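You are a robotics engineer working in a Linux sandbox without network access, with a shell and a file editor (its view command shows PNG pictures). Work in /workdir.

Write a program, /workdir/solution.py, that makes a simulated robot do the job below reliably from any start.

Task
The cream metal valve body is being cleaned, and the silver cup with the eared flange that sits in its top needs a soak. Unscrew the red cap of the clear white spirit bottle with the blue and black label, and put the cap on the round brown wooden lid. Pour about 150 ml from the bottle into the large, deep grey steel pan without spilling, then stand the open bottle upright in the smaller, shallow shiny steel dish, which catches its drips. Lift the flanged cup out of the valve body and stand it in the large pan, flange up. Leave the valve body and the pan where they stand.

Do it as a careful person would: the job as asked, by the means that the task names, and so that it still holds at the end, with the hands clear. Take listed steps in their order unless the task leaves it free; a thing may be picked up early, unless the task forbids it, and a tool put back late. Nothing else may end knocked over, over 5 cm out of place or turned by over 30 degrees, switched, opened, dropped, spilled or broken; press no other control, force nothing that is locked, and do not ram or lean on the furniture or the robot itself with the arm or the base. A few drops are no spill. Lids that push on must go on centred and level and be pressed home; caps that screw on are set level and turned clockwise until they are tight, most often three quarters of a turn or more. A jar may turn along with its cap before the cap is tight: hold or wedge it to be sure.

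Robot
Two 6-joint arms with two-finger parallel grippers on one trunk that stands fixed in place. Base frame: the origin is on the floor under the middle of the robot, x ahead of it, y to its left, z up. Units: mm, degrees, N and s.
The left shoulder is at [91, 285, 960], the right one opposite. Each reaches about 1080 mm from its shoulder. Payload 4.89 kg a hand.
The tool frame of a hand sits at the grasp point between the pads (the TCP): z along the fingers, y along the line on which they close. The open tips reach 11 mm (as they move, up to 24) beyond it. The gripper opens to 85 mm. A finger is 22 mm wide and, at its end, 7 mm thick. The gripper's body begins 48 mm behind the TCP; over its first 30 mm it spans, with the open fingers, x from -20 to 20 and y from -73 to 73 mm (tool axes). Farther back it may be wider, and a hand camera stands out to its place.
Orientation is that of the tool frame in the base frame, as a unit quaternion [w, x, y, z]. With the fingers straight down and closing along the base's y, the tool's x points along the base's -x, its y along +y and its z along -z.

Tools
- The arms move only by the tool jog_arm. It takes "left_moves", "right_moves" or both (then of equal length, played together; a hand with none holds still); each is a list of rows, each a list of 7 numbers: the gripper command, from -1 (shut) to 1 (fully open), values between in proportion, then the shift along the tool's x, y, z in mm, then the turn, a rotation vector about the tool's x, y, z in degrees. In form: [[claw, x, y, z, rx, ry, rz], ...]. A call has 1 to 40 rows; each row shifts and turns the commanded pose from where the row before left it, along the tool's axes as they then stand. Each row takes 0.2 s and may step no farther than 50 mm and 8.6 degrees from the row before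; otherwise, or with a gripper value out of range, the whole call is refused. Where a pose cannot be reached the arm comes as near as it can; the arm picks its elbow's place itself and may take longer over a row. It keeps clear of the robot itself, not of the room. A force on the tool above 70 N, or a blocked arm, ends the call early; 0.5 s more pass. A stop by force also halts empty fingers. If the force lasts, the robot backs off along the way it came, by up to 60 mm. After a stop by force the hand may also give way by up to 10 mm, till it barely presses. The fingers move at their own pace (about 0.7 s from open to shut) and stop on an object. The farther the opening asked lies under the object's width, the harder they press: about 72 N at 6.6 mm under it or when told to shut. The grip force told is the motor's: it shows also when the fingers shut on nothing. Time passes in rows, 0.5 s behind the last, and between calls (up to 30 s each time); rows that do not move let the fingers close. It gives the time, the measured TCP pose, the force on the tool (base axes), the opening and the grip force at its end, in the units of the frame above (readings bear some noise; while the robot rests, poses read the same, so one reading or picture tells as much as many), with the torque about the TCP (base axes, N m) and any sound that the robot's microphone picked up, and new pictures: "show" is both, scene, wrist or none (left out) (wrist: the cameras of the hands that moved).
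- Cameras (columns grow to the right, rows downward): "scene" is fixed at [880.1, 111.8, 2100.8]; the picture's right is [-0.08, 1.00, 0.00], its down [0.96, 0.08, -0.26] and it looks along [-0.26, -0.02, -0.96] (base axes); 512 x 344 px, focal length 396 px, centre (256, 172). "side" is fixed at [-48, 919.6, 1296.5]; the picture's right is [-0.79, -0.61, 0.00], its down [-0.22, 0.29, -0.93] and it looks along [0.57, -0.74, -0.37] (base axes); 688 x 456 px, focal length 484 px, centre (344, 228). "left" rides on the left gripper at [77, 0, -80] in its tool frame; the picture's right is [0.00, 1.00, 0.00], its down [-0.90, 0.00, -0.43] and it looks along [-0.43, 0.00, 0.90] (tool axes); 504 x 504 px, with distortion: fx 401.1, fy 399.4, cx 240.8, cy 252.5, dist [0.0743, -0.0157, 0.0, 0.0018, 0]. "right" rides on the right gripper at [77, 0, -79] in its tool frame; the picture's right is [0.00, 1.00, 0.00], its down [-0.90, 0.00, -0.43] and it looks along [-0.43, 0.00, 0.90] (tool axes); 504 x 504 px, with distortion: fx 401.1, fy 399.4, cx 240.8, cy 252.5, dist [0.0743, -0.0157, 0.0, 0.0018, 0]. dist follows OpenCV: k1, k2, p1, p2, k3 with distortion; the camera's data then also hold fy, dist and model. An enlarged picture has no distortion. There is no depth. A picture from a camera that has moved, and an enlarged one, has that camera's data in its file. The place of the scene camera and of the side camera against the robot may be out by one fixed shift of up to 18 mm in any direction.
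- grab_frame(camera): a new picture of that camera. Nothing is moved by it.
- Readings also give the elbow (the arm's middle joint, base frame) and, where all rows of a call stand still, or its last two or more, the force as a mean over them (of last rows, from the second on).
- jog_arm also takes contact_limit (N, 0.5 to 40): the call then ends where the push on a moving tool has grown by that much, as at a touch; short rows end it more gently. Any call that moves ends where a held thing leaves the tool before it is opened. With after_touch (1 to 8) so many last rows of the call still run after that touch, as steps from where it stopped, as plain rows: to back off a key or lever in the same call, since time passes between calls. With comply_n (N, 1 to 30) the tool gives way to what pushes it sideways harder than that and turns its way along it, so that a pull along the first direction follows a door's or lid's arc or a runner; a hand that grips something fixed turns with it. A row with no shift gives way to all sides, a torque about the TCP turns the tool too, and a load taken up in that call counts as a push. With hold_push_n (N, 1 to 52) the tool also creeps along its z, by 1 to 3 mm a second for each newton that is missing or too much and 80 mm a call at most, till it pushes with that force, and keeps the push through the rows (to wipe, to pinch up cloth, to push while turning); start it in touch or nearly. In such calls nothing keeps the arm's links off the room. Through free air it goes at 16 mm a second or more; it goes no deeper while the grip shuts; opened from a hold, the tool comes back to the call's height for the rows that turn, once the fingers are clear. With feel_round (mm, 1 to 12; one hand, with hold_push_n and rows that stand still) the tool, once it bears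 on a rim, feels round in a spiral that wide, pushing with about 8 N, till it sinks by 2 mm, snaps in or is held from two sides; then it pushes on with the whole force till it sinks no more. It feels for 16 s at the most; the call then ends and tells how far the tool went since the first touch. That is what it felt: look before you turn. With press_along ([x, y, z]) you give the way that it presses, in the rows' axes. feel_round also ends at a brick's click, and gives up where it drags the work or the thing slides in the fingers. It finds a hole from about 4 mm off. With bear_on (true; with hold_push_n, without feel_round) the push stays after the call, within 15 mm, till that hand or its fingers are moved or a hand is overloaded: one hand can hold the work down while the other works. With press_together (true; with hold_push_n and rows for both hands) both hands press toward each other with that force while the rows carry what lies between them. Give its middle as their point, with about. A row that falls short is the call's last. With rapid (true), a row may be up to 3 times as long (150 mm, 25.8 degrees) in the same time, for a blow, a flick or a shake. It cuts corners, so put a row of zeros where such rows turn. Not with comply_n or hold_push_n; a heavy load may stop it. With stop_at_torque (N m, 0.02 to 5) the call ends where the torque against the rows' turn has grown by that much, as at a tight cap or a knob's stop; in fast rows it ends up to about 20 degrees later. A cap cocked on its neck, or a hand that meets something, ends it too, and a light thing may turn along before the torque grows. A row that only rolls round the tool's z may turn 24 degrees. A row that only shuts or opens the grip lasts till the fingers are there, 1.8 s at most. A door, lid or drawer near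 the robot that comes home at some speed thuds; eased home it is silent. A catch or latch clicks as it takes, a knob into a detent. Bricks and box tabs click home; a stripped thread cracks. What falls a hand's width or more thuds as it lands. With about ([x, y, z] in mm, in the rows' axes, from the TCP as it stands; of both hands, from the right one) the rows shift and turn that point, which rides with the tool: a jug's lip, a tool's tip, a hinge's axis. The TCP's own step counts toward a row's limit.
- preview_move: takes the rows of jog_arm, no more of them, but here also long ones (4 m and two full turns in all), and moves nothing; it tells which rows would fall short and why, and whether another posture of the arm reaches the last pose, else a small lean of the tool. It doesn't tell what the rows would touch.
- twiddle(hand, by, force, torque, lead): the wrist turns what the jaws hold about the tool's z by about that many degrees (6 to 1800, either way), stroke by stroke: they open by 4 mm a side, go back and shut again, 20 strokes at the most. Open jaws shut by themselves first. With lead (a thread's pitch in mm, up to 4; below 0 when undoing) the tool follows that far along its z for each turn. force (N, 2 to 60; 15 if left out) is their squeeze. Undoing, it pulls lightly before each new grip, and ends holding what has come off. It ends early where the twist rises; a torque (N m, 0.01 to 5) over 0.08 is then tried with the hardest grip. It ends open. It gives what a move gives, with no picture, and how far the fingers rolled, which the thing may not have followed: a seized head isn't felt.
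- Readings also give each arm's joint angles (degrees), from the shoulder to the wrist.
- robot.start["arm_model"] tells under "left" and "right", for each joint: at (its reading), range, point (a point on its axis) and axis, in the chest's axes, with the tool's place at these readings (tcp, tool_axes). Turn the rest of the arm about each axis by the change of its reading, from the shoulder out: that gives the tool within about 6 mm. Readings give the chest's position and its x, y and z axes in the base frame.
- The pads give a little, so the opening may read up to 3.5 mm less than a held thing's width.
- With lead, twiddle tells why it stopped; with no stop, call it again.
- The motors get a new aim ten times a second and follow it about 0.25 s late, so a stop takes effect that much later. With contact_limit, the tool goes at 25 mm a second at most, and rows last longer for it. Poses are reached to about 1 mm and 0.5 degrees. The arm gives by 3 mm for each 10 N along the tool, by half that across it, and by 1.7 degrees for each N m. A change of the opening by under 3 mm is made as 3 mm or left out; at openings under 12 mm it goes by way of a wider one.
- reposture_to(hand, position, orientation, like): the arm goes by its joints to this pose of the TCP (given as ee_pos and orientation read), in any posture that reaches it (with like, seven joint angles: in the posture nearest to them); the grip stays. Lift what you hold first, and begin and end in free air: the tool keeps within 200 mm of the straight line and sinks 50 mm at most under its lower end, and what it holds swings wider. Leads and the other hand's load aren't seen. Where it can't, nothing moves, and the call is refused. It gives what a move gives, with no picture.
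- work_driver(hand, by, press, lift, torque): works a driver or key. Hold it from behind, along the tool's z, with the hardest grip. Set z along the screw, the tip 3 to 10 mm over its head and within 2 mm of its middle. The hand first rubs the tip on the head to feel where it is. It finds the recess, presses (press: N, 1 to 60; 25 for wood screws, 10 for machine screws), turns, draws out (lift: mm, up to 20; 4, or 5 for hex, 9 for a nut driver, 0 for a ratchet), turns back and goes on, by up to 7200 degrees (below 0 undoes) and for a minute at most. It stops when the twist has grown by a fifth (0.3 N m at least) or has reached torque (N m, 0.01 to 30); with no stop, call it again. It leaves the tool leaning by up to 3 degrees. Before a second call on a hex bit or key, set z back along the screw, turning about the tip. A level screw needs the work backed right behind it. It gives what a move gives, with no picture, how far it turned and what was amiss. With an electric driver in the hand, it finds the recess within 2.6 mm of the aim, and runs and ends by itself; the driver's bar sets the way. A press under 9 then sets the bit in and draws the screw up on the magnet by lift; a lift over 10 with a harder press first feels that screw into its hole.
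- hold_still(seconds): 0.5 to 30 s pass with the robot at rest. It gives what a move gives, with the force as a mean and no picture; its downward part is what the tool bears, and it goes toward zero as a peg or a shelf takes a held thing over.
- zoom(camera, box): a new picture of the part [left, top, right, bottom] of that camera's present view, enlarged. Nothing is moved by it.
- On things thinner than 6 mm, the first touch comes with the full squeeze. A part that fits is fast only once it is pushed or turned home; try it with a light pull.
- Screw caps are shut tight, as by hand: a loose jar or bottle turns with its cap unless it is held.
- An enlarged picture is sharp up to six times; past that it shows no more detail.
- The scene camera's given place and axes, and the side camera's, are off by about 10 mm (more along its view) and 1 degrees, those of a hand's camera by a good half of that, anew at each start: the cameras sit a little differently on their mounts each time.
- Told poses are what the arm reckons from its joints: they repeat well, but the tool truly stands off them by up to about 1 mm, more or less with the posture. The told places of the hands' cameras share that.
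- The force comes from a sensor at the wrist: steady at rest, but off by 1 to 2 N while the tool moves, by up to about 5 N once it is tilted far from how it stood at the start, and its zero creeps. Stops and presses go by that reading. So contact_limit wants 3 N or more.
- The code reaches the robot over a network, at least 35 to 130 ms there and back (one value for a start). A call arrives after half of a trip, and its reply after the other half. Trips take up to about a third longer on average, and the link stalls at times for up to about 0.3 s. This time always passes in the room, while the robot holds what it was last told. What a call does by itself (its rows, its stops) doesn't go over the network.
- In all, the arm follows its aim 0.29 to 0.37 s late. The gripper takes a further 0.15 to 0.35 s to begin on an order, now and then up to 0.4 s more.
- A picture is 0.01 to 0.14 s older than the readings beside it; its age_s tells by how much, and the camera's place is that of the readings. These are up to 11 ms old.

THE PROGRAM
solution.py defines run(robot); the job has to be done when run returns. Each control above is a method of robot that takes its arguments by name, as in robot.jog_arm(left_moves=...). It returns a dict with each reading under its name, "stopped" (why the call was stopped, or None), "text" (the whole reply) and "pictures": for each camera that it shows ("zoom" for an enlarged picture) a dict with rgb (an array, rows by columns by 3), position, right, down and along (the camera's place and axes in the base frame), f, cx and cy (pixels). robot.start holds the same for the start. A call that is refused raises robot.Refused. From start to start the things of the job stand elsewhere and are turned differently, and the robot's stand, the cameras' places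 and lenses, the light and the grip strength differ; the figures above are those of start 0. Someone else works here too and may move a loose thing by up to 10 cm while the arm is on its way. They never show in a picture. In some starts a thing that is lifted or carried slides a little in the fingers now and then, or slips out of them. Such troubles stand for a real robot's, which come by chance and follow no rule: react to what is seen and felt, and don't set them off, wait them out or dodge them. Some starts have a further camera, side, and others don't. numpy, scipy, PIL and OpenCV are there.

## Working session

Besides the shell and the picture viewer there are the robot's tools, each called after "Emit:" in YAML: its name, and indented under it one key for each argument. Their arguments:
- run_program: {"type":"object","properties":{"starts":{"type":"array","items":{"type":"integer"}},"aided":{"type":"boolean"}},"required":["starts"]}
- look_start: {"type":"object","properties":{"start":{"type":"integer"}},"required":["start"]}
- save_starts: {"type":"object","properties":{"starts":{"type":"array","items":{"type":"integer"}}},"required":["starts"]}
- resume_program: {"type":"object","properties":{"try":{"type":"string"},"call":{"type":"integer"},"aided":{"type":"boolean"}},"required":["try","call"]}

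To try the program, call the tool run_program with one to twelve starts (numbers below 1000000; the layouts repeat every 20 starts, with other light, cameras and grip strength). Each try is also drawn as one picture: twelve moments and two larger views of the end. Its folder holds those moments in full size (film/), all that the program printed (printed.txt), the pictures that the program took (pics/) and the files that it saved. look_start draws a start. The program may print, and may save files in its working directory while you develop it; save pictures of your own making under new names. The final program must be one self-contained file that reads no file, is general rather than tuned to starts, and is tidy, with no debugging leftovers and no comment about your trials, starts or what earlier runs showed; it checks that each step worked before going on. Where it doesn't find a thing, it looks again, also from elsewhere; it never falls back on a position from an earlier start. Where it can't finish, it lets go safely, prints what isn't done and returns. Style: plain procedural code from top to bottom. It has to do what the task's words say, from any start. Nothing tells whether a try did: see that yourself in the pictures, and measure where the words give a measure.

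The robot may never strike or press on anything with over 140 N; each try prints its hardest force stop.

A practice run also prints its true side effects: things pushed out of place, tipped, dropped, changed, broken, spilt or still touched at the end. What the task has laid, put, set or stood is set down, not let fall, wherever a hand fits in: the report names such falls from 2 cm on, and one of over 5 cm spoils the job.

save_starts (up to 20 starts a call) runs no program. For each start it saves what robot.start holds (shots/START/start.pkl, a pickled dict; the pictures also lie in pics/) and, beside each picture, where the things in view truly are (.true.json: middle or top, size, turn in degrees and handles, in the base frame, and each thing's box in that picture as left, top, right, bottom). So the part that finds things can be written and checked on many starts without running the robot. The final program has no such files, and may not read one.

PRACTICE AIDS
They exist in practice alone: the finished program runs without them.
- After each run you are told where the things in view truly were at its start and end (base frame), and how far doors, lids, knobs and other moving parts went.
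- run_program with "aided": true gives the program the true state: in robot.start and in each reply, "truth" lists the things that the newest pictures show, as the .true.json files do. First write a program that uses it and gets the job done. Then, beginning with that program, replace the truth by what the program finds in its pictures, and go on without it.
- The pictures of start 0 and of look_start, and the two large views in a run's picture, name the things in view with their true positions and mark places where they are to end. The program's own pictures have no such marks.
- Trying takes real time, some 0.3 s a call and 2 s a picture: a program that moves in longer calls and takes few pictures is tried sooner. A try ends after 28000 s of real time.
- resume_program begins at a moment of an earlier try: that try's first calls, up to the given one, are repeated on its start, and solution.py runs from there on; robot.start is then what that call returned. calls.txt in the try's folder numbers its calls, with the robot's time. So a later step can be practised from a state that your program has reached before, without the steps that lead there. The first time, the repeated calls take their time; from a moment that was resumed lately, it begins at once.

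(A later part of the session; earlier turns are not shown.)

Emit:
run_program:
  starts: [1000,1001,1002,1003,1004,1005,1006,1007,1008,1009]

```text
start 1000: the program ran to its end; ended at 363 s after 205 calls; force stops 0; side effects: none; picture: runs/021_start1000/film.png
truly, at the start (base frame, mm): white spirit bottle middle [517.0, 187.0, 921.0], turned -17.0 degrees; wooden lid middle [500.0, -120.0, 819.0], turned -90.0 degrees; wash pan middle [548.0, 577.0, 838.0], turned 79.0 degrees; parts dish top [571.0, -406.0, 814.0], turned 163.0 degrees; flanged cup middle [911.0, 135.0, 905.0], turned -82.0 degrees; wash pan top [548.0, 577.0, 804.0], turned 79.0 degrees; lid middle [517.0, 187.0, 1035.0], turned -17.0 degrees
truly, at the end (base frame, mm): white spirit bottle middle [572.0, -408.0, 935.0], turned -46.0 degrees; wooden lid middle [500.0, -120.0, 819.0], turned -90.0 degrees; wash pan middle [548.0, 579.0, 838.0], turned 78.0 degrees; parts dish top [571.0, -406.0, 814.0], turned 163.0 degrees; flanged cup middle [544.0, 580.0, 832.0], turned -49.0 degrees; wash pan top [548.0, 579.0, 804.0], turned 78.0 degrees; degreaser spray trigger middle [727.0, -516.0, 1025.0], turned to -0.0 degrees (shut 0.0, open 20.0)
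truly, parts that move: degreaser spray trigger turns from 0 (shut) to 20 (open) degrees: -0 at the start, -0 to -0 on the way, -0 at the end
Poured about 151 ml.
Trying to stand the cup in the pan: stopped in row 4 (left hand): the held thing left the tool; the commanded pose is now the measured one.
The job is done.

start 1001: the program ran to its end; ended at 300 s after 164 calls; force stops 0; side effects: none; picture: runs/021_start1001/film.png
truly, at the start (base frame, mm): white spirit bottle middle [465.0, 79.0, 921.0], turned 134.0 degrees; wooden lid middle [523.0, -79.0, 819.0], turned 31.0 degrees; wash pan middle [638.0, 343.0, 838.0], turned 96.0 degrees; parts dish top [557.0, -379.0, 814.0], turned -4.0 degrees; flanged cup middle [911.0, 85.0, 905.0], turned -82.0 degrees; wash pan top [638.0, 343.0, 804.0], turned 96.0 degrees; lid middle [465.0, 79.0, 1035.0], turned 134.0 degrees
truly, at the end (base frame, mm): white spirit bottle middle [562.0, -384.0, 935.0], turned 113.0 degrees; wooden lid middle [523.0, -79.0, 819.0], turned 31.0 degrees; wash pan middle [638.0, 343.0, 838.0], turned 95.0 degrees; parts dish top [557.0, -379.0, 814.0], turned -4.0 degrees; flanged cup middle [640.0, 334.0, 832.0], turned -74.0 degrees; wash pan top [638.0, 343.0, 804.0], turned 95.0 degrees
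truly, parts that move: degreaser spray trigger turns from 0 (shut) to 20 (open) degrees: -0 at the start, -0 to -0 on the way, -0 at the end
Poured about 151 ml.
The job is done.

start 1002: the program ran to its end; ended at 299 s after 158 calls; force stops 0; side effects: none; picture: runs/021_start1002/film.png
truly, at the start (base frame, mm): white spirit bottle middle [497.0, -4.0, 921.0], turned 132.0 degrees; wooden lid middle [500.0, -170.0, 819.0], turned -90.0 degrees; wash pan middle [568.0, 361.0, 838.0], turned -81.0 degrees; parts dish top [561.0, -369.0, 814.0], turned -22.0 degrees; flanged cup middle [911.0, 85.0, 905.0], turned -82.0 degrees; wash pan top [568.0, 361.0, 804.0], turned -81.0 degrees; lid middle [497.0, -4.0, 1035.0], turned 132.0 degrees
truly, at the end (base frame, mm): white spirit bottle middle [561.0, -371.0, 935.0], turned 122.0 degrees; wooden lid middle [500.0, -170.0, 819.0], turned -90.0 degrees; wash pan middle [568.0, 361.0, 838.0], turned -81.0 degrees; flanged cup middle [570.0, 349.0, 832.0], turned -73.0 degrees; wash pan top [568.0, 361.0, 804.0], turned -81.0 degrees
truly, parts that move: degreaser spray trigger turns from 0 (shut) to 20 (open) degrees: -0 at the start, -0 to -0 on the way, -0 at the end
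Poured about 147 ml.
The job is done.

start 1003: the program ran to its end; ended at 300 s after 165 calls; force stops 0; side effects: none; picture: runs/021_start1003/film.png
truly, at the start (base frame, mm): white spirit bottle middle [662.0, 234.0, 921.0], turned 7.0 degrees; wooden lid middle [630.0, 72.0, 819.0], turned -3.0 degrees; wash pan middle [675.0, 411.0, 838.0], turned -173.0 degrees; parts dish top [565.0, -307.0, 814.0], turned 163.0 degrees; flanged cup middle [961.0, 135.0, 905.0], turned -82.0 degrees; wash pan top [675.0, 411.0, 804.0], turned -173.0 degrees; lid middle [662.0, 234.0, 1035.0], turned 7.0 degrees
truly, at the end (base frame, mm): white spirit bottle middle [566.0, -311.0, 935.0], turned -38.0 degrees; wooden lid middle [630.0, 72.0, 819.0], turned -3.0 degrees; wash pan middle [675.0, 411.0, 838.0], turned -173.0 degrees; parts dish top [565.0, -307.0, 814.0], turned 163.0 degrees; flanged cup middle [675.0, 409.0, 832.0], turned -73.0 degrees; wash pan top [675.0, 411.0, 804.0], turned -173.0 degrees
truly, parts that move: degreaser spray trigger turns from 0 (shut) to 20 (open) degrees: -0 at the start, -0 to -0 on the way, -0 at the end
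Poured about 149 ml.
The job is done.

start 1004: the program ran to its end; ended at 281 s after 160 calls; force stops 0; side effects: none; picture: runs/021_start1004/film.png
truly, at the start (base frame, mm): white spirit bottle middle [569.0, 100.0, 921.0], turned 49.0 degrees; wooden lid middle [525.0, -53.0, 819.0], turned 81.0 degrees; wash pan middle [490.0, 378.0, 838.0], turned -2.0 degrees; parts dish top [486.0, -310.0, 814.0], turned -8.0 degrees; flanged cup middle [911.0, 85.0, 905.0], turned -82.0 degrees; wash pan top [490.0, 378.0, 804.0], turned -2.0 degrees; lid middle [569.0, 100.0, 1035.0], turned 49.0 degrees; steel parts dish middle [486.0, -310.0, 821.0], turned -8.0 degrees
truly, at the end (base frame, mm): white spirit bottle middle [490.0, -312.0, 935.0], turned 24.0 degrees; wooden lid middle [525.0, -53.0, 819.0], turned 81.0 degrees; wash pan middle [490.0, 378.0, 838.0], turned -2.0 degrees; parts dish top [486.0, -310.0, 814.0], turned -8.0 degrees; flanged cup middle [492.0, 372.0, 832.0], turned -72.0 degrees; wash pan top [490.0, 378.0, 804.0], turned -2.0 degrees
truly, parts that move: degreaser spray trigger turns from 0 (shut) to 20 (open) degrees: -0 at the start, -0 to -0 on the way, -0 at the end
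Poured about 147 ml.
The job is done.

start 1005: the program ran to its end; ended at 302 s after 171 calls; force stops 0; side effects: none; picture: runs/021_start1005/film.png
truly, at the start (base frame, mm): white spirit bottle middle [581.0, 241.0, 921.0], turned -50.0 degrees; wooden lid middle [521.0, -6.0, 819.0], turned -82.0 degrees; wash pan middle [506.0, 487.0, 838.0], turned 17.0 degrees; parts dish top [489.0, -368.0, 814.0], turned -158.0 degrees; flanged cup middle [911.0, 135.0, 905.0], turned -82.0 degrees; wash pan top [506.0, 487.0, 804.0], turned 17.0 degrees; lid middle [581.0, 241.0, 1035.0], turned -50.0 degrees
truly, at the end (base frame, mm): white spirit bottle middle [493.0, -372.0, 935.0], turned -84.0 degrees; wooden lid middle [521.0, -6.0, 819.0], turned -82.0 degrees; wash pan middle [506.0, 487.0, 838.0], turned 17.0 degrees; parts dish top [489.0, -368.0, 814.0], turned -158.0 degrees; flanged cup middle [507.0, 483.0, 832.0], turned -73.0 degrees; wash pan top [506.0, 487.0, 804.0], turned 17.0 degrees; degreaser spray trigger middle [727.0, -516.0, 1025.0], turned to -0.0 degrees (shut 0.0, open 20.0)
truly, parts that move: degreaser spray trigger turns from 0 (shut) to 20 (open) degrees: -0 at the start, -0 to -0 on the way, -0 at the end
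Poured about 150 ml.
The job is done.

start 1006: the program ran to its end; ended at 296 s after 164 calls; force stops 0; side effects: none; picture: runs/021_start1006/film.png
truly, at the start (base frame, mm): white spirit bottle middle [529.0, 6.0, 921.0], turned 12.0 degrees; wooden lid middle [450.0, -170.0, 819.0], turned -90.0 degrees; wash pan middle [477.0, 239.0, 838.0], turned 105.0 degrees; parts dish top [457.0, -426.0, 814.0], turned -24.0 degrees; flanged cup middle [861.0, 85.0, 905.0], turned -82.0 degrees; wash pan top [477.0, 239.0, 804.0], turned 105.0 degrees; lid middle [529.0, 6.0, 1035.0], turned 12.0 degrees; sanding block middle [682.0, 155.0, 813.0], turned -28.0 degrees
truly, at the end (base frame, mm): white spirit bottle middle [457.0, -428.0, 935.0], turned -23.0 degrees; wooden lid middle [450.0, -170.0, 819.0], turned -90.0 degrees; wash pan middle [477.0, 239.0, 838.0], turned 105.0 degrees; parts dish top [457.0, -426.0, 814.0], turned -24.0 degrees; flanged cup middle [479.0, 232.0, 832.0], turned -72.0 degrees; wash pan top [477.0, 239.0, 804.0], turned 105.0 degrees; degreaser spray trigger middle [677.0, -566.0, 1025.0], turned to -0.0 degrees (shut 0.0, open 20.0)
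truly, parts that move: degreaser spray trigger turns from 0 (shut) to 20 (open) degrees: -0 at the start, -0 to -0 on the way, -0 at the end
Poured about 151 ml.
The job is done.

start 1007: the program ran to its end; ended at 297 s after 162 calls; force stops 0; side effects: none; picture: runs/021_start1007/film.png
truly, at the start (base frame, mm): white spirit bottle middle [455.0, 117.0, 921.0], turned 79.0 degrees; wooden lid middle [460.0, -130.0, 819.0], turned 166.0 degrees; wash pan middle [535.0, 369.0, 838.0], turned -14.0 degrees; parts dish top [434.0, -350.0, 814.0], turned -71.0 degrees; flanged cup middle [861.0, 85.0, 905.0], turned -82.0 degrees; wash pan top [535.0, 369.0, 804.0], turned -14.0 degrees; lid middle [455.0, 117.0, 1035.0], turned 79.0 degrees
truly, at the end (base frame, mm): white spirit bottle middle [436.0, -354.0, 935.0], turned 36.0 degrees; wooden lid middle [460.0, -130.0, 819.0], turned 166.0 degrees; wash pan middle [535.0, 369.0, 838.0], turned -14.0 degrees; parts dish top [434.0, -350.0, 814.0], turned -71.0 degrees; flanged cup middle [536.0, 356.0, 832.0], turned -74.0 degrees; wash pan top [535.0, 369.0, 804.0], turned -14.0 degrees; degreaser spray trigger middle [677.0, -566.0, 1025.0], turned to -0.0 degrees (shut 0.0, open 20.0)
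truly, parts that move: degreaser spray trigger turns from 0 (shut) to 20 (open) degrees: -0 at the start, -0 to -0 on the way, -0 at the end
Poured about 151 ml.
The job is done.

start 1008: the program ran to its end; ended at 292 s after 160 calls; force stops 0; side effects: none; picture: runs/021_start1008/film.png
truly, at the start (base frame, mm): white spirit bottle middle [496.0, 44.0, 921.0], turned -36.0 degrees; wooden lid middle [550.0, -194.0, 819.0], turned 8.0 degrees; wash pan middle [541.0, 375.0, 838.0], turned -90.0 degrees; parts dish top [485.0, -402.0, 814.0], turned -87.0 degrees; flanged cup middle [911.0, 35.0, 905.0], turned -82.0 degrees; wash pan top [541.0, 375.0, 804.0], turned -90.0 degrees; lid middle [496.0, 44.0, 1035.0], turned -36.0 degrees
truly, at the end (base frame, mm): white spirit bottle middle [477.0, -403.0, 935.0], turned -55.0 degrees; wooden lid middle [550.0, -194.0, 819.0], turned 8.0 degrees; wash pan middle [541.0, 375.0, 838.0], turned -90.0 degrees; parts dish top [485.0, -402.0, 814.0], turned -87.0 degrees; flanged cup middle [544.0, 367.0, 832.0], turned -70.0 degrees; wash pan top [541.0, 375.0, 804.0], turned -90.0 degrees
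truly, parts that move: degreaser spray trigger turns from 0 (shut) to 20 (open) degrees: -0 at the start, -0 to -0 on the way, -0 at the end
Poured about 150 ml.
The job is done.

start 1009: the program ran to its end; ended at 305 s after 162 calls; force stops 0; side effects: none; picture: runs/021_start1009/film.png
truly, at the start (base frame, mm): white spirit bottle middle [533.0, 27.0, 921.0], turned -47.0 degrees; wooden lid middle [468.0, -190.0, 819.0], turned 83.0 degrees; wash pan middle [540.0, 450.0, 838.0], turned -172.0 degrees; parts dish top [497.0, -414.0, 814.0], turned 48.0 degrees; flanged cup middle [911.0, 35.0, 905.0], turned -82.0 degrees; wash pan top [540.0, 450.0, 804.0], turned -172.0 degrees; lid middle [533.0, 27.0, 1035.0], turned -47.0 degrees
truly, at the end (base frame, mm): white spirit bottle middle [499.0, -414.0, 935.0], turned -75.0 degrees; wooden lid middle [468.0, -190.0, 819.0], turned 83.0 degrees; wash pan middle [540.0, 450.0, 838.0], turned -172.0 degrees; parts dish top [497.0, -414.0, 814.0], turned 48.0 degrees; flanged cup middle [543.0, 434.0, 832.0], turned -73.0 degrees; wash pan top [540.0, 450.0, 804.0], turned -172.0 degrees
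truly, parts that move: degreaser spray trigger turns from 0 (shut) to 20 (open) degrees: -0 at the start, -0 to -0 on the way, -0 at the end
Poured about 149 ml.
The job is done.
```

```bash
cd /workdir && ls runs | tail -15 && ls runs/021_start1000 && cat runs/021_start1000/printed.txt && tail -50 runs/021_start1000/calls.txt | cut -c1-220
```

```text
020_start212
020_start214
020_start216
020_start217
020_start219
021_start1000
021_start1001
021_start1002
021_start1003
021_start1004
021_start1005
021_start1006
021_start1007
021_start1008
021_start1009
calls.txt
film
film.png
pics
printed.txt
solution.py
Poured about 151 ml.
Trying to stand the cup in the pan: stopped in row 4 (left hand): the held thing left the tool; the commanded pose is now the measured one.
The job is done.
156 283.9 s grab_frame
157 286.1 s jog_arm
158 287.1 s hold_still
159 287.2 s grab_frame
160 290.4 s jog_arm
161 294.1 s jog_arm
162 294.1 s grab_frame
163 295.2 s hold_still
164 295.2 s grab_frame
165 299.0 s jog_arm
166 300.0 s hold_still
167 300.1 s grab_frame
168 303.8 s jog_arm
169 307.0 s jog_arm
170 308.0 s hold_still
171 308.1 s grab_frame
172 310.2 s jog_arm
173 311.2 s hold_still
174 311.3 s grab_frame
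175 314.7 s jog_arm
176 315.8 s hold_still
177 315.8 s grab_frame
178 317.7 s jog_arm
179 321.2 s jog_arm
180 323.1 s jog_arm
181 325.7 s jog_arm
182 327.8 s jog_arm
183 330.1 s jog_arm
184 332.3 s jog_arm
185 333.4 s hold_still
186 333.4 s grab_frame
187 333.5 s grab_frame
188 335.3 s jog_arm
189 339.4 s jog_arm
190 343.0 s jog_arm
191 344.5 s jog_arm
192 347.0 s jog_arm
193 348.7 s jog_arm
194 349.9 s jog_arm
195 351.9 s jog_arm
196 352.9 s hold_still
197 353.0 s grab_frame
198 355.1 s jog_arm
199 356.1 s hold_still
200 356.2 s grab_frame
201 359.0 s jog_arm
202 361.5 s jog_arm
203 361.6 s grab_frame
204 362.6 s hold_still
205 362.6 s grab_frame
```

```bash
cd /workdir && sed -n 1,520p solution.py
```

```text
"""Uncap the white spirit, pour 150 ml into the wash pan and put the valve's flanged cup in to soak.

The left hand holds, pours and moves the cup; the right hand deals with the cap.
Lengths are in mm, angles in degrees, forces in N and volumes in ml.
"""
import itertools

import cv2
import numpy as np
from scipy.optimize import brentq, least_squares
from scipy.spatial.transform import Rotation

UP = np.array([0.0, 0.0, 1.0])
SIDE = {"left": 1.0, "right": -1.0}

# The left arm; the right one is its mirror image.
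ARM_BASE = np.array([60.0, 420.0, 960.0])
UPPER_ARM, FOREARM, WRIST_OFFSET, WRIST_LINK, TOOL_LENGTH = 425.0, 392.0, 134.0, 100.0, 242.0
JOINT_LOW = np.array([-165, -90, -1, 9, -61, -148, -168])
JOINT_HIGH = np.array([165, 107, 1, 157, 268, 148, 168])
CAMERA_PLACE = np.array([77.0, 0.0, -80.0])
CAMERA_AXES = np.array([[0, 1, 0], [-0.9017, 0, -0.4324], [-0.4324, 0, 0.9017]]).T
GRIPPER_BALLS = np.array([[0, 48, 0, 15], [0, -48, 0, 15], [0, 54, -35, 20], [0, -54, -35, 20], [0, 50, -65, 24],
                          [0, -50, -65, 24], [0, 0, -90, 42], [0, 0, -140, 42], [0, 0, -190, 42],
                          [0, 0, -242, 48], [0, 0, -270, 45], [77, 0, -90, 30]], float)
MAST = np.array([-110.0, 0.0])

# The things. Heights count from the bench top.
WORK_AREA = ((320, -760), (1120, 800))
BENCH_GUESS = 800.0
BULK = {"pan": (106, 77), "dish": (76, 43), "lid": (66, 60), "bottle": (39, 247), "cup": (80, 142)}  # radius, height
RINGS = {"pan": [(104, 75), (85, 3)], "dish": [(74, 40), (63, 12)], "lid": [(65, 32)],  # round edges: radius, height
         "bottle": [(17.5, 238)], "open bottle": [(38, 139.5)],
         "cup": [(36.5, 133), (20, 107)], "loose cup": [(36.5, 58), (20, 32)]}
PAN_FLOOR, DISH_FLOOR, LID_TOP = 4.0, 14.0, 38.0
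BOTTLE_RADIUS, LABEL_TOP, MOUTH, CAP_TOP = 38.0, 139.5, 243.0, 246.0
BOTTLE_INSIDE = ([1, 3, 8, 157, 165, 172, 212, 216, 243], [27, 33, 36.7, 36.7, 35.3, 32.5, 12.5, 11.5, 11.5])
BOTTLE_BALLS = np.array([[26, 46], [76, 40], [146, 40], [226, 20]], float)  # height, radius
CAP_RADIUS, CAP_HEIGHT = 17.5, 22.0
CUP_HEIGHT, CUP_BORE, FLANGE_TOP = 56.0, 36.3, 133.0
HALF_FLANGE = [(48.5, 0), (48.5, 7), (40, 17), (36, 24), (26, 35), (24, 49), (21, 53), (6, 63), (2.5, 64), (-1, 63),
               (-17.5, 50.5), (-53, 52), (-55, 50), (-55, 39), (-53, 37.3), (-23.5, 35), (-31.8, 26.7),
               (-37.4, 17.5), (-40.2, 8.6), (-41, 0)]
DOSE, NEWTONS_PER_ML = 150.0, 0.00765
DRAIN_TIME = 4.5  # s; what has yet to run out at a tilt, divided by the flow

CARRY_HEIGHT = 105.0  # of the bottle's foot
POURING_HEIGHT = 148.0  # of the bottle's axis when it lies level
SPOUT_SETBACK = 21.0  # of the bottle's mouth from the pan's middle
STANDOFF = 95.0  # of the hand from the bottle's axis, before it goes in
BOTTLE_SQUEEZED = 67.3  # the opening at which the bottle is held; a much tighter grip would crush it
CAP_SQUEEZED = 31.5  # the opening at which the cap is carried
FINGER_STEP = 3.2  # the least change of the opening that the gripper makes
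SURE = 0.42  # the least score at which a thing counts as found
TRIES = 4  # of each step

READINGS = {}  # the robot's latest readings, and the opening last asked of each gripper
WORLD = {}  # the bench's height, the cameras' mounts and where each thing was last seen


class Trouble(Exception):
    """A step did not work out."""


# ---------------------------------------------------------------- arm geometry

def turn_about(axis, degrees):
    return Rotation.from_rotvec(degrees * np.asarray(axis, float), degrees=True).as_matrix()


def pointing_down(yaw=0.0, lean=0.0):
    """Tool axes with the fingers down, leaning away from the hand's camera."""
    return turn_about(UP, yaw) @ np.diag([-1.0, 1.0, -1.0]) @ turn_about([0, 1, 0], -lean)


def pointing_level(heading):
    """Tool axes with the fingers level and the camera on top."""
    return turn_about(UP, heading) @ np.array([[0.0, 0.0, 1.0], [0.0, -1.0, 0.0], [1.0, 0.0, 0.0]])


def looking_at(target, eye, yaw):
    """The tool pose that puts the hand's camera at eye, aimed at target."""
    along = np.subtract(target, eye) / np.linalg.norm(np.subtract(target, eye))
    down = np.cross(along, turn_about(UP, yaw)[:, 1])
    down /= np.linalg.norm(down)
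    axes = Rotation.from_matrix(np.column_stack([np.cross(down, along), down, along]) @ CAMERA_AXES.T).as_matrix()
    return eye - axes @ CAMERA_PLACE, axes


def bearing(hand, place):
    """The direction from an arm's base to a place."""
    return np.degrees(np.arctan2(place[1] - SIDE[hand] * ARM_BASE[1], place[0] - ARM_BASE[0]))


def joints_for(hand, pose, flipped):
    """Joint angles, elbow up, for a tool pose. A pose out of reach gives an elbow angle outside its range."""
    mirror = np.diag([1.0, SIDE[hand], 1.0])
    x, _, z = (mirror @ pose[1] @ mirror).T
    wrist = mirror @ pose[0] - TOOL_LENGTH * z - ARM_BASE
    swing = np.arctan2(wrist[1], wrist[0]) + np.arcsin(min(WRIST_OFFSET / np.hypot(*wrist[:2]), 1.0))
    out, side = np.array([np.cos(swing), np.sin(swing), 0.0]), np.array([-np.sin(swing), np.cos(swing), 0.0])
    bend = np.arccos(np.clip(-z @ side, -0.9999, 0.9999)) * (-1 if flipped else 1)
    link = np.cross(z, side) / np.sin(bend)
    end = wrist + WRIST_OFFSET * side - WRIST_LINK * link
    elbow = np.arccos(np.clip((end @ end - UPPER_ARM ** 2 - FOREARM ** 2) / (2 * UPPER_ARM * FOREARM), -1, 1))
    shoulder = np.arctan2(end @ out, end[2]) - np.arctan2(FOREARM * np.sin(elbow), UPPER_ARM + FOREARM * np.cos(elbow))
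    pitch = (np.degrees(shoulder + elbow - np.arctan2(-link[2], link @ out)) + 76) % 360 - 76
    roll = np.arctan2(z @ np.cross(link, x), -link @ x)
    return np.array([*np.degrees([-swing, shoulder, 0, elbow]), pitch, *np.degrees([bend, roll])])


def arm_shape(hand, joints):
    """The tool's axes at these joint angles, and balls (x, y, z, radius) that enclose the arm."""
    swing, shoulder, _, bend_elbow, pitch, bend, roll = np.radians(joints)
    out, side = np.array([np.cos(swing), -np.sin(swing), 0.0]), np.array([np.sin(swing), np.cos(swing), 0.0])
    elbow = ARM_BASE + UPPER_ARM * (np.sin(shoulder) * out + np.cos(shoulder) * UP)
    end = elbow + FOREARM * (np.sin(shoulder + bend_elbow) * out + np.cos(shoulder + bend_elbow) * UP)
    link = np.cos(shoulder + bend_elbow - pitch) * out - np.sin(shoulder + bend_elbow - pitch) * UP
    z = np.cross(side, link) * np.sin(bend) - side * np.cos(bend)
    x = np.cross(z, link) * np.sin(roll) - link * np.cos(roll)
    axes = np.column_stack([x, np.cross(z, x), z])
    tool = end - WRIST_OFFSET * side + WRIST_LINK * link + TOOL_LENGTH * z
    centres = np.vstack([tool + GRIPPER_BALLS[:, :3] @ axes.T, np.linspace(end - WRIST_OFFSET * side, end, 3),
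                         np.linspace(end, elbow, 6)[1:], np.linspace(elbow, ARM_BASE, 6) - WRIST_OFFSET * side])
    radii = np.concatenate([GRIPPER_BALLS[:, 3], [55] * 3, [45] * 4, [65] * 7])
    mirror = np.diag([1.0, SIDE[hand], 1.0])
    return mirror @ axes @ mirror, np.column_stack([centres @ mirror, radii])


def joint_margin(joints):
    """How many degrees the arm is from a joint's end or from a straight wrist."""
    margins = np.delete(np.minimum(joints - JOINT_LOW, JOINT_HIGH - joints), 2)
    return min(margins.min(), abs(joints[5]) - 18)


def is_flipped(hand):
    return READINGS[hand + "_joint angles"][5] < 0


def is_holding(hand):
    return READINGS[hand + "_grip_force"] > 4 and READINGS[hand + "_width"] > 6


def other(hand):
    return "right" if hand == "left" else "left"


def tool_pose(hand):
    w, x, y, z = READINGS[hand + "_orientation"]
    return np.array(READINGS[hand + "_ee_pos"], float), Rotation.from_quat([x, y, z, w]).as_matrix()


def shifted(pose, shift):
    return pose[0] + shift, pose[1]


def grip_height():
    """How far above its foot the bottle is held: as high as leaves the label's top edge in the left hand's view."""
    over, _, ahead = CAMERA_PLACE + CAMERA_AXES @ WORLD["mounts"]["left"][:3]
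    return np.clip(LABEL_TOP - over - 1.25 * (ahead + BOTTLE_RADIUS), 100, 116)


def bottle_balls(pose):
    """Balls that enclose the bottle where a hand holds it in this pose."""
    heights, radii = BOTTLE_BALLS.T
    return np.column_stack([pose[0] + np.outer(heights - grip_height(), pose[1][:, 0]), radii])


def arm_now(hand):
    """Balls that enclose an arm as it stands, with the bottle if it has that."""
    balls = arm_shape(hand, READINGS[hand + "_joint angles"])[1]
    return np.vstack([balls, bottle_balls(tool_pose(hand))]) if is_flipped(hand) and is_holding(hand) else balls


def room_at(hand, poses, flipped=False, ignoring=(), with_bottle=False):
    """The least margin over these poses: mm to the things and the other arm, or twice the degrees to a joint's end."""
    posts = [(*MAST, 50, 3000)] + [(*WORLD[name][:2], radius, WORLD[name][2] + height)
                                   for name, (radius, height) in BULK.items() if name in WORLD and name not in ignoring]
    posts = np.array(posts, float)
    beside = arm_now(other(hand))
    room = np.inf
    for pose in poses:
        joints = joints_for(hand, pose, flipped)
        balls = np.vstack([arm_shape(hand, joints)[1]] + [bottle_balls(pose)] * with_bottle)[:, None]
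        aside = np.linalg.norm(balls[..., :2] - posts[:, :2], axis=2) - posts[:, 2]
        to_things = np.hypot(np.maximum(aside, 0), np.maximum(balls[..., 2] - posts[:, 3], 0)) - balls[..., 3]
        to_arm = np.linalg.norm(balls[..., :3] - beside[:, :3], axis=2) - balls[..., 3] - beside[:, 3]
        room = min(room, 2 * joint_margin(joints), to_things.min(), to_arm.min() - 15)
    return room


def path_between(hand, start, goal, flipped, count):
    """Poses along a straight line, eased at both ends, with the wrist turning the way its joints allow."""
    first, last = joints_for(hand, start, flipped), joints_for(hand, goal, flipped)
    pace = np.minimum(np.minimum(np.arange(count), np.arange(count)[::-1]) + 1, 3)
    shares = np.cumsum(pace)[:-1] / pace.sum()
    return [(start[0] + share * (goal[0] - start[0]), arm_shape(hand, first + share * (last - first))[0])
            for share in shares] + [goal]


# ---------------------------------------------------------------- cameras

def make_view(picture, camera):
    """A picture together with its lens and the camera's told place."""
    axes = np.column_stack([picture["right"], picture["down"], picture["along"]])
    return {"camera": camera, "rgb": np.ascontiguousarray(picture["rgb"], np.uint8),
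            "place": np.array(picture["position"], float), "axes": Rotation.from_matrix(axes).as_matrix(),
            "f": np.array([picture["f"], picture.get("fy", picture["f"])], float),
            "centre": np.array([picture["cx"], picture["cy"]], float) - 0.5,
            "dist": np.array(picture.get("dist", np.zeros(5)), float)}


def camera_pose(view, mounts=None):
    """The camera's place and axes, corrected for how it sits on its mount."""
    mount = (mounts or WORLD["mounts"]).get(view["camera"], np.zeros(6))
    turn = Rotation.from_rotvec(mount[3:], degrees=True).as_matrix()
    return view["place"] + view["axes"] @ mount[:3], view["axes"] @ turn


def distort(view, xy):
    k1, k2, p1, p2, k3 = view["dist"][:5]
    x, y = xy[..., 0], xy[..., 1]
    r2 = np.minimum(x * x + y * y, 1.5)
    gain = 1 + r2 * (k1 + r2 * (k2 + r2 * k3))
    return np.stack([x * gain + 2 * p1 * x * y + p2 * (r2 + 2 * x * x),
                     y * gain + 2 * p2 * x * y + p1 * (r2 + 2 * y * y)], -1)


def project(view, points):
    """Pixels of points given in the base frame."""
    place, axes = camera_pose(view)
    local = (np.asarray(points, float) - place) @ axes
    xy = np.clip(local[..., :2] / np.maximum(local[..., 2:], 1e-3), -5, 5)
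    return distort(view, xy) * view["f"] + view["centre"]


def sight_lines(view, pixels, mounts=None):
    """The camera's place and the directions in which it sees these pixels."""
    place, axes = camera_pose(view, mounts)
    xy = seen = (np.asarray(pixels, float) - view["centre"]) / view["f"]
    for _ in range(5):
        xy = xy + seen - distort(view, xy)
    return place, np.concatenate([xy, np.ones_like(xy[..., :1])], -1) @ axes.T


def on_plane(view, pixels, height, mounts=None):
    place, rays = sight_lines(view, pixels, mounts)
    return place + rays * (height - place[2]) / rays[..., 2:]


def in_picture(view, pixels):
    rows, columns = view["rgb"].shape[:2]
    return (pixels > 2).all(-1) & (pixels < [columns - 3, rows - 3]).all(-1)


def robot_mask(view):
    """Where the picture, taken just now, shows the robot's own arms and what they hold."""
    rows, columns = np.indices(view["rgb"].shape[:2])
    mask = np.zeros(rows.shape, np.uint8)
    eye, camera_axes = camera_pose(view)
    for hand in SIDE:
        if hand == view["camera"]:
            x, y = np.moveaxis((np.dstack([columns, rows]) - view["centre"]) / view["f"], -1, 0)
            mask[y > 0.06 if is_holding(hand) else (y > 0.12) & (np.abs(x) > 0.31)] = 1
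            continue
        for *centre, radius in arm_now(hand):
            depth = (centre - eye) @ camera_axes[:, 2]
            if depth > radius:
                cv2.circle(mask, project(view, centre).astype(int).tolist(), int(view["f"][0] * radius / depth), 1, -1)
    return mask


def in_sight(view, pixels):
    return in_picture(view, pixels) & (sample(view["robot"], pixels) == 0)


def sample(image, pixels):
    pixels = pixels.astype(np.float32)
    return cv2.remap(image, pixels[..., 0], pixels[..., 1], cv2.INTER_LINEAR, borderMode=cv2.BORDER_REPLICATE)


def grid(low, high, step, height):
    """Points of a level grid; its rows run along the base's x, its columns along y."""
    x, y = np.meshgrid(np.arange(low[0], high[0], step), np.arange(low[1], high[1], step), indexing="ij")
    return np.dstack([x, y, np.full(x.shape, float(height))])


def top_view(view, points):
    """The picture laid onto a grid, and which of the grid it covers."""
    pixels = project(view, points)
    return sample(view["rgb"].astype(np.float32), pixels), in_sight(view, pixels)


def bench_matches(views, reach):
    """Pixels that show the same patch of the bench top, for each pair of views."""
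    step, half = 2.0, 16
    points = grid(*WORK_AREA, step, WORLD["bench"])
    maps = []
    for view in views:
        rgb, seen = top_view(view, points)
        grey = np.log(rgb.mean(2) + 10)
        grain = np.tanh((cv2.GaussianBlur(grey, None, 0.8) - cv2.GaussianBlur(grey, None, 4)) / 0.08)
        whole = cv2.erode(seen.astype(np.uint8), np.ones((2 * half + 1,) * 2, np.uint8)) > 0
        maps.append((grain, whole))
    edge = half + reach
    spots = [(r, c) for r in range(edge, points.shape[0] - edge, 20) for c in range(edge, points.shape[1] - edge, 20)]
    matches = []
    for i, j in itertools.combinations(range(len(views)), 2):
        pairs = []
        for r, c in spots:
            if not (maps[i][1][r, c] and maps[j][1][r, c]):
                continue
            fit = cv2.matchTemplate(maps[j][0][r - edge:r + edge + 1, c - edge:c + edge + 1],
                                    maps[i][0][r - half:r + half + 1, c - half:c + half + 1], cv2.TM_CCOEFF_NORMED)
            a, b = np.unravel_index(fit.argmax(), fit.shape)
            if fit[a, b] > 0.6 and 0 < min(a, b) and max(a, b) < 2 * reach:
                shift = [a - reach + vertex(fit[a - 1:a + 2, b]), b - reach + vertex(fit[a, b - 1:b + 2]), 0]
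                pairs.append([points[r, c], points[r, c] + step * np.array(shift)])
        if len(pairs) > 3:
            pairs = np.array(pairs)
            matches.append((views[i], project(views[i], pairs[:, 0]), views[j], project(views[j], pairs[:, 1])))
    return matches


def vertex(three):
    """Where the parabola through three neighbouring values peaks."""
    return 0.5 * (three[0] - three[2]) / np.minimum(three[0] - 2 * three[1] + three[2], -1e-9)


def calibrate(views):
    """Find the bench's height and how the cameras sit on their mounts, so that all views agree."""
    cameras = sorted({view["camera"] for view in views})
    spread = np.concatenate([np.array([10, 10, 15, 1, 1, 1]) * (0.6 if name in SIDE else 1.0) for name in cameras])

    def mismatch(values, matches):
        mounts = dict(zip(cameras, values[1:].reshape(-1, 6)))
        gaps = [(on_plane(a, at_a, values[0], mounts) - on_plane(b, at_b, values[0], mounts))[:, :2].ravel()
                for a, at_a, b, at_b in matches]
        return np.concatenate(gaps + [0.5 * values[1:] / spread])

    values = np.concatenate([[WORLD["bench"]], np.zeros(len(spread))])
    for reach, scales in ((22, (10.0, 2.0)), (3, (0.5,))):
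        matches = bench_matches(views, reach)
        for scale in scales:
            values = least_squares(mismatch, values, args=(matches,), loss="cauchy", f_scale=scale,
                                   x_scale=np.concatenate([[5.0], spread]), max_nfev=40).x
        WORLD["bench"], WORLD["mounts"] = values[0], dict(zip(cameras, values[1:].reshape(-1, 6)))
    return int((np.abs(mismatch(values, matches)) < 1).sum())


# ---------------------------------------------------------------- finding things

def redness(rgb):
    red, green, blue = np.moveaxis(rgb.astype(np.float32), -1, 0)
    return np.clip((red - green - np.abs(green - blue)) / (red + 20), 0, 1)


def brownness(rgb):
    red, _, blue = np.moveaxis(rgb.astype(np.float32), -1, 0)
    return (red - blue) / (red + blue + 20)


def blueness(rgb):
    red, _, blue = np.moveaxis(rgb.astype(np.float32), -1, 0)
    return np.clip((blue - red) / (red + blue + 15), 0, 0.7)


def brightness(rgb):
    return np.log(rgb.astype(np.float32) + 10)


def edge_directions(image, faint):
    """Edges as complex numbers at twice their normal's angle; edges well above faint count alike."""
    image = np.atleast_3d(cv2.GaussianBlur(image, None, 0.7))
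    slope = np.gradient(image, axis=0) + 1j * np.gradient(image, axis=1)
    return (slope ** 2).sum(2) / ((np.abs(slope) ** 2).sum(2) + faint ** 2)


def correlate(image, kernel):
    return cv2.filter2D(image.astype(np.float32), -1, kernel.astype(np.float32), borderType=cv2.BORDER_CONSTANT)


def outline_votes(edges, seen, outline, step):
    """For each place of the outline: how well the edges follow it, and how much of it is in sight."""
    points, tangents = outline
    half = int(np.abs(points[:, :2]).max() / step) + 4
    cells = tuple(np.round(points[:, :2] / step).astype(int).T + half)
    wanted = -(tangents[:, 0] + 1j * tangents[:, 1]) ** 2
    kernels = np.zeros((2 * half + 1, 2 * half + 1, 3))
    np.add.at(kernels, cells, np.column_stack([wanted.real, wanted.imag, np.abs(wanted)]) / len(points))
    kernels = cv2.GaussianBlur(kernels, None, 0.7)
    return (correlate(edges.real * seen, kernels[..., 0]) + correlate(edges.imag * seen, kernels[..., 1]),
            correlate(seen, kernels[..., 2]))


def circle(radius, first=0.0, last=360.0, count=180):
    """Points and tangents of a level circle or arc, anticlockwise."""
    angles = np.radians(np.linspace(first, last, count))
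    spokes = np.column_stack([np.cos(angles), np.sin(angles), np.zeros(count)])
    return radius * spokes, np.cross(UP, spokes)


def flange_outline():
    """Points and tangents of the top edge of the cup's flange and of its bore, the metal to their left."""
    corners = np.array([(x, y, 0) for x, y in HALF_FLANGE] + [(x, -y, 0) for x, y in HALF_FLANGE[-2::-1]], float)
    points, tangents = circle(CUP_BORE, count=90)
    points, tangents = list(points), list(-tangents)
    for a, b in zip(corners, corners[1:]):
        length = np.linalg.norm(b - a)
        for along in np.arange(1.0, length, 2.0):
            points.append(a + (b - a) * along / length)
            tangents.append((b - a) / length)
    return np.array(points), np.array(tangents)


def disc_contrast(image, seen, radius):
    """By how much a disc of this radius (in cells) exceeds its surroundings, at each place."""
    half = int(1.5 * radius) + 1
    distance = np.hypot(*np.mgrid[-half:half + 1, -half:half + 1]) / radius
    disc, around = (correlate(image * seen, mask) / (correlate(seen, mask) + 3)
                    for mask in (distance < 0.9, (distance > 1.15) & (distance < 1.5)))
    return disc - around


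def present_look(name):
    """The bottle is known by its red cap while that is on, and by the blue edge of its label after that."""
    return "open bottle" if name == "bottle" and WORLD["uncapped"] else name


def search(name, views, near=None, reach=150):
    """The likeliest place of a thing's foot on the bench, and how sure that is (0 to 1)."""
    area = WORK_AREA if near is None else (near[:2] - reach - 110, near[:2] + reach + 110)
    name, step = present_look(name), 2.0
    measure, faint = {"bottle": (redness, 0.04), "open bottle": (blueness, 0.02)}.get(name, (brightness, 0.07))
    votes = cover = 0
    for view, (radius, height) in itertools.product(views, RINGS[name]):
        points = grid(*area, step, WORLD["bench"] + height)
        rgb, seen = top_view(view, points)
        fit, sight = outline_votes(edge_directions(measure(rgb), faint), seen, circle(radius), step)
        if name == "bottle":
            fit *= 1.2 * np.clip(disc_contrast(redness(rgb), seen, radius / step) / 0.2, 0, 1)
        elif name == "open bottle":
            fit *= 2.1
        elif name == "lid":
            fit *= np.clip(disc_contrast(brownness(rgb), seen, radius / step) / 0.1, 0, 1)
        elif name == "dish":
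            fit *= np.clip(2 - disc_contrast(brownness(rgb), seen, radius / step) / 0.06, 0, 1)
        votes, cover = votes + fit, cover + sight
    score = votes / np.maximum(cover, len(RINGS[name]) * max(0.6, 0.3 * len(views)))
    if near is not None:
        score[np.linalg.norm(points[..., :2] - near[:2], axis=2) > reach] = 0
    best = np.unravel_index(score.argmax(), score.shape)
    return np.array([*points[best][:2], WORLD["bench"]]), float(score[best])


def across_edge(view, points, tangents):
    """Pixels of an outline, and the picture directions that point to its right."""
    pixels = project(view, points)
    along = project(view, points + tangents) - pixels
    along /= np.linalg.norm(along, axis=-1, keepdims=True) + 1e-9
    return pixels, np.stack([-along[..., 1], along[..., 0]], -1)


def fit_outline(views, images, outline, place, axes, spread, reaches, faint, either_way=False):
    """Move a thing's pose until its outline lies on the pictures' edges.

    outline(eye) gives points and tangents in the thing's frame, as seen from eye; the images are
    high inside it, unless either_way. spread tells how far each of the shift and the turn may be off.
    Gives the place, the axes and the share of the outline that lies on an edge.
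    """
    def posed(values):
        return place + axes @ values[:3], axes @ Rotation.from_rotvec(values[3:], degrees=True).as_matrix()

    def misses(values, found):
        origin, frame = posed(values)
        return np.concatenate([((project(view, origin + points @ frame.T) - edge) * normals).sum(1)
                               for view, points, edge, normals in found] + [values / spread])

    values = np.zeros(6)
    for reach in reaches:
        origin, frame = posed(values)
        found, total = [], 0
        for view, image in zip(views, images):
            points, tangents = outline((camera_pose(view)[0] - origin) @ frame)
            pixels, normals = across_edge(view, origin + points @ frame.T, tangents @ frame.T)
            steps = np.arange(-reach - 1, reach + 1.5, 0.5)
            profile = sample(cv2.GaussianBlur(image, None, 0.8), pixels[:, None] + steps[:, None] * normals[:, None])
            fall = profile[:, :-4] - profile[:, 4:]
            fall = np.abs(fall) if either_way else fall
            best = (fall * (1 - 0.5 * (steps[2:-2] / reach) ** 2)).argmax(1)
            good = (fall[np.arange(len(best)), best] > faint) & in_picture(view, pixels)
            found.append((view, points[good], (pixels + steps[2:-2][best, None] * normals)[good], normals[good]))
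            total += max(in_picture(view, pixels).sum(), 0.6 * len(points))
        values = least_squares(misses, values, args=(found,), loss="cauchy", f_scale=max(reach / 5, 1.0),
                               x_scale=spread, max_nfev=20).x
    return *posed(values), float((np.abs(misses(values, found)[:-6]) < 1.5).sum() / total)


def label_outline(eye, far_edge=False):
    """The near top edge and the sides of the label's blue band, and its far top edge as seen through the bottle."""
    facing = np.degrees(np.arctan2(eye[1], eye[0]))
    half = np.degrees(np.arccos(min(BOTTLE_RADIUS / np.hypot(*eye[:2]), 0.9)))
    near, near_tangents = circle(BOTTLE_RADIUS, facing - half, facing + half, 64)
    far, far_tangents = circle(BOTTLE_RADIUS, facing + half + 25, facing + 335 - half, 48 * far_edge)
    drop = np.outer(np.arange(1.0, 10.0), UP)
    return (np.vstack([near[3:-3], far, near[0] - drop, near[-1] - drop]),
            np.vstack([-near_tangents[3:-3], far_tangents, 0 * drop - UP, 0 * drop + UP]))


def fit_label(view, place, axes, slack, lean=0.01, far_edge=False):
    """The pose of the label's top edge, sought within slack (mm along the axes) and lean (about y) of a guess."""
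    blue = blueness(view["rgb"])
    eye = camera_pose(view)[0]
    gap = 3 if np.linalg.norm(eye - place) > 250 else 6
    soft = cv2.GaussianBlur(blue, None, gap / 1.5)

    def outline(seen_from):
        return label_outline(seen_from, far_edge)

    def contrast(centre):
```

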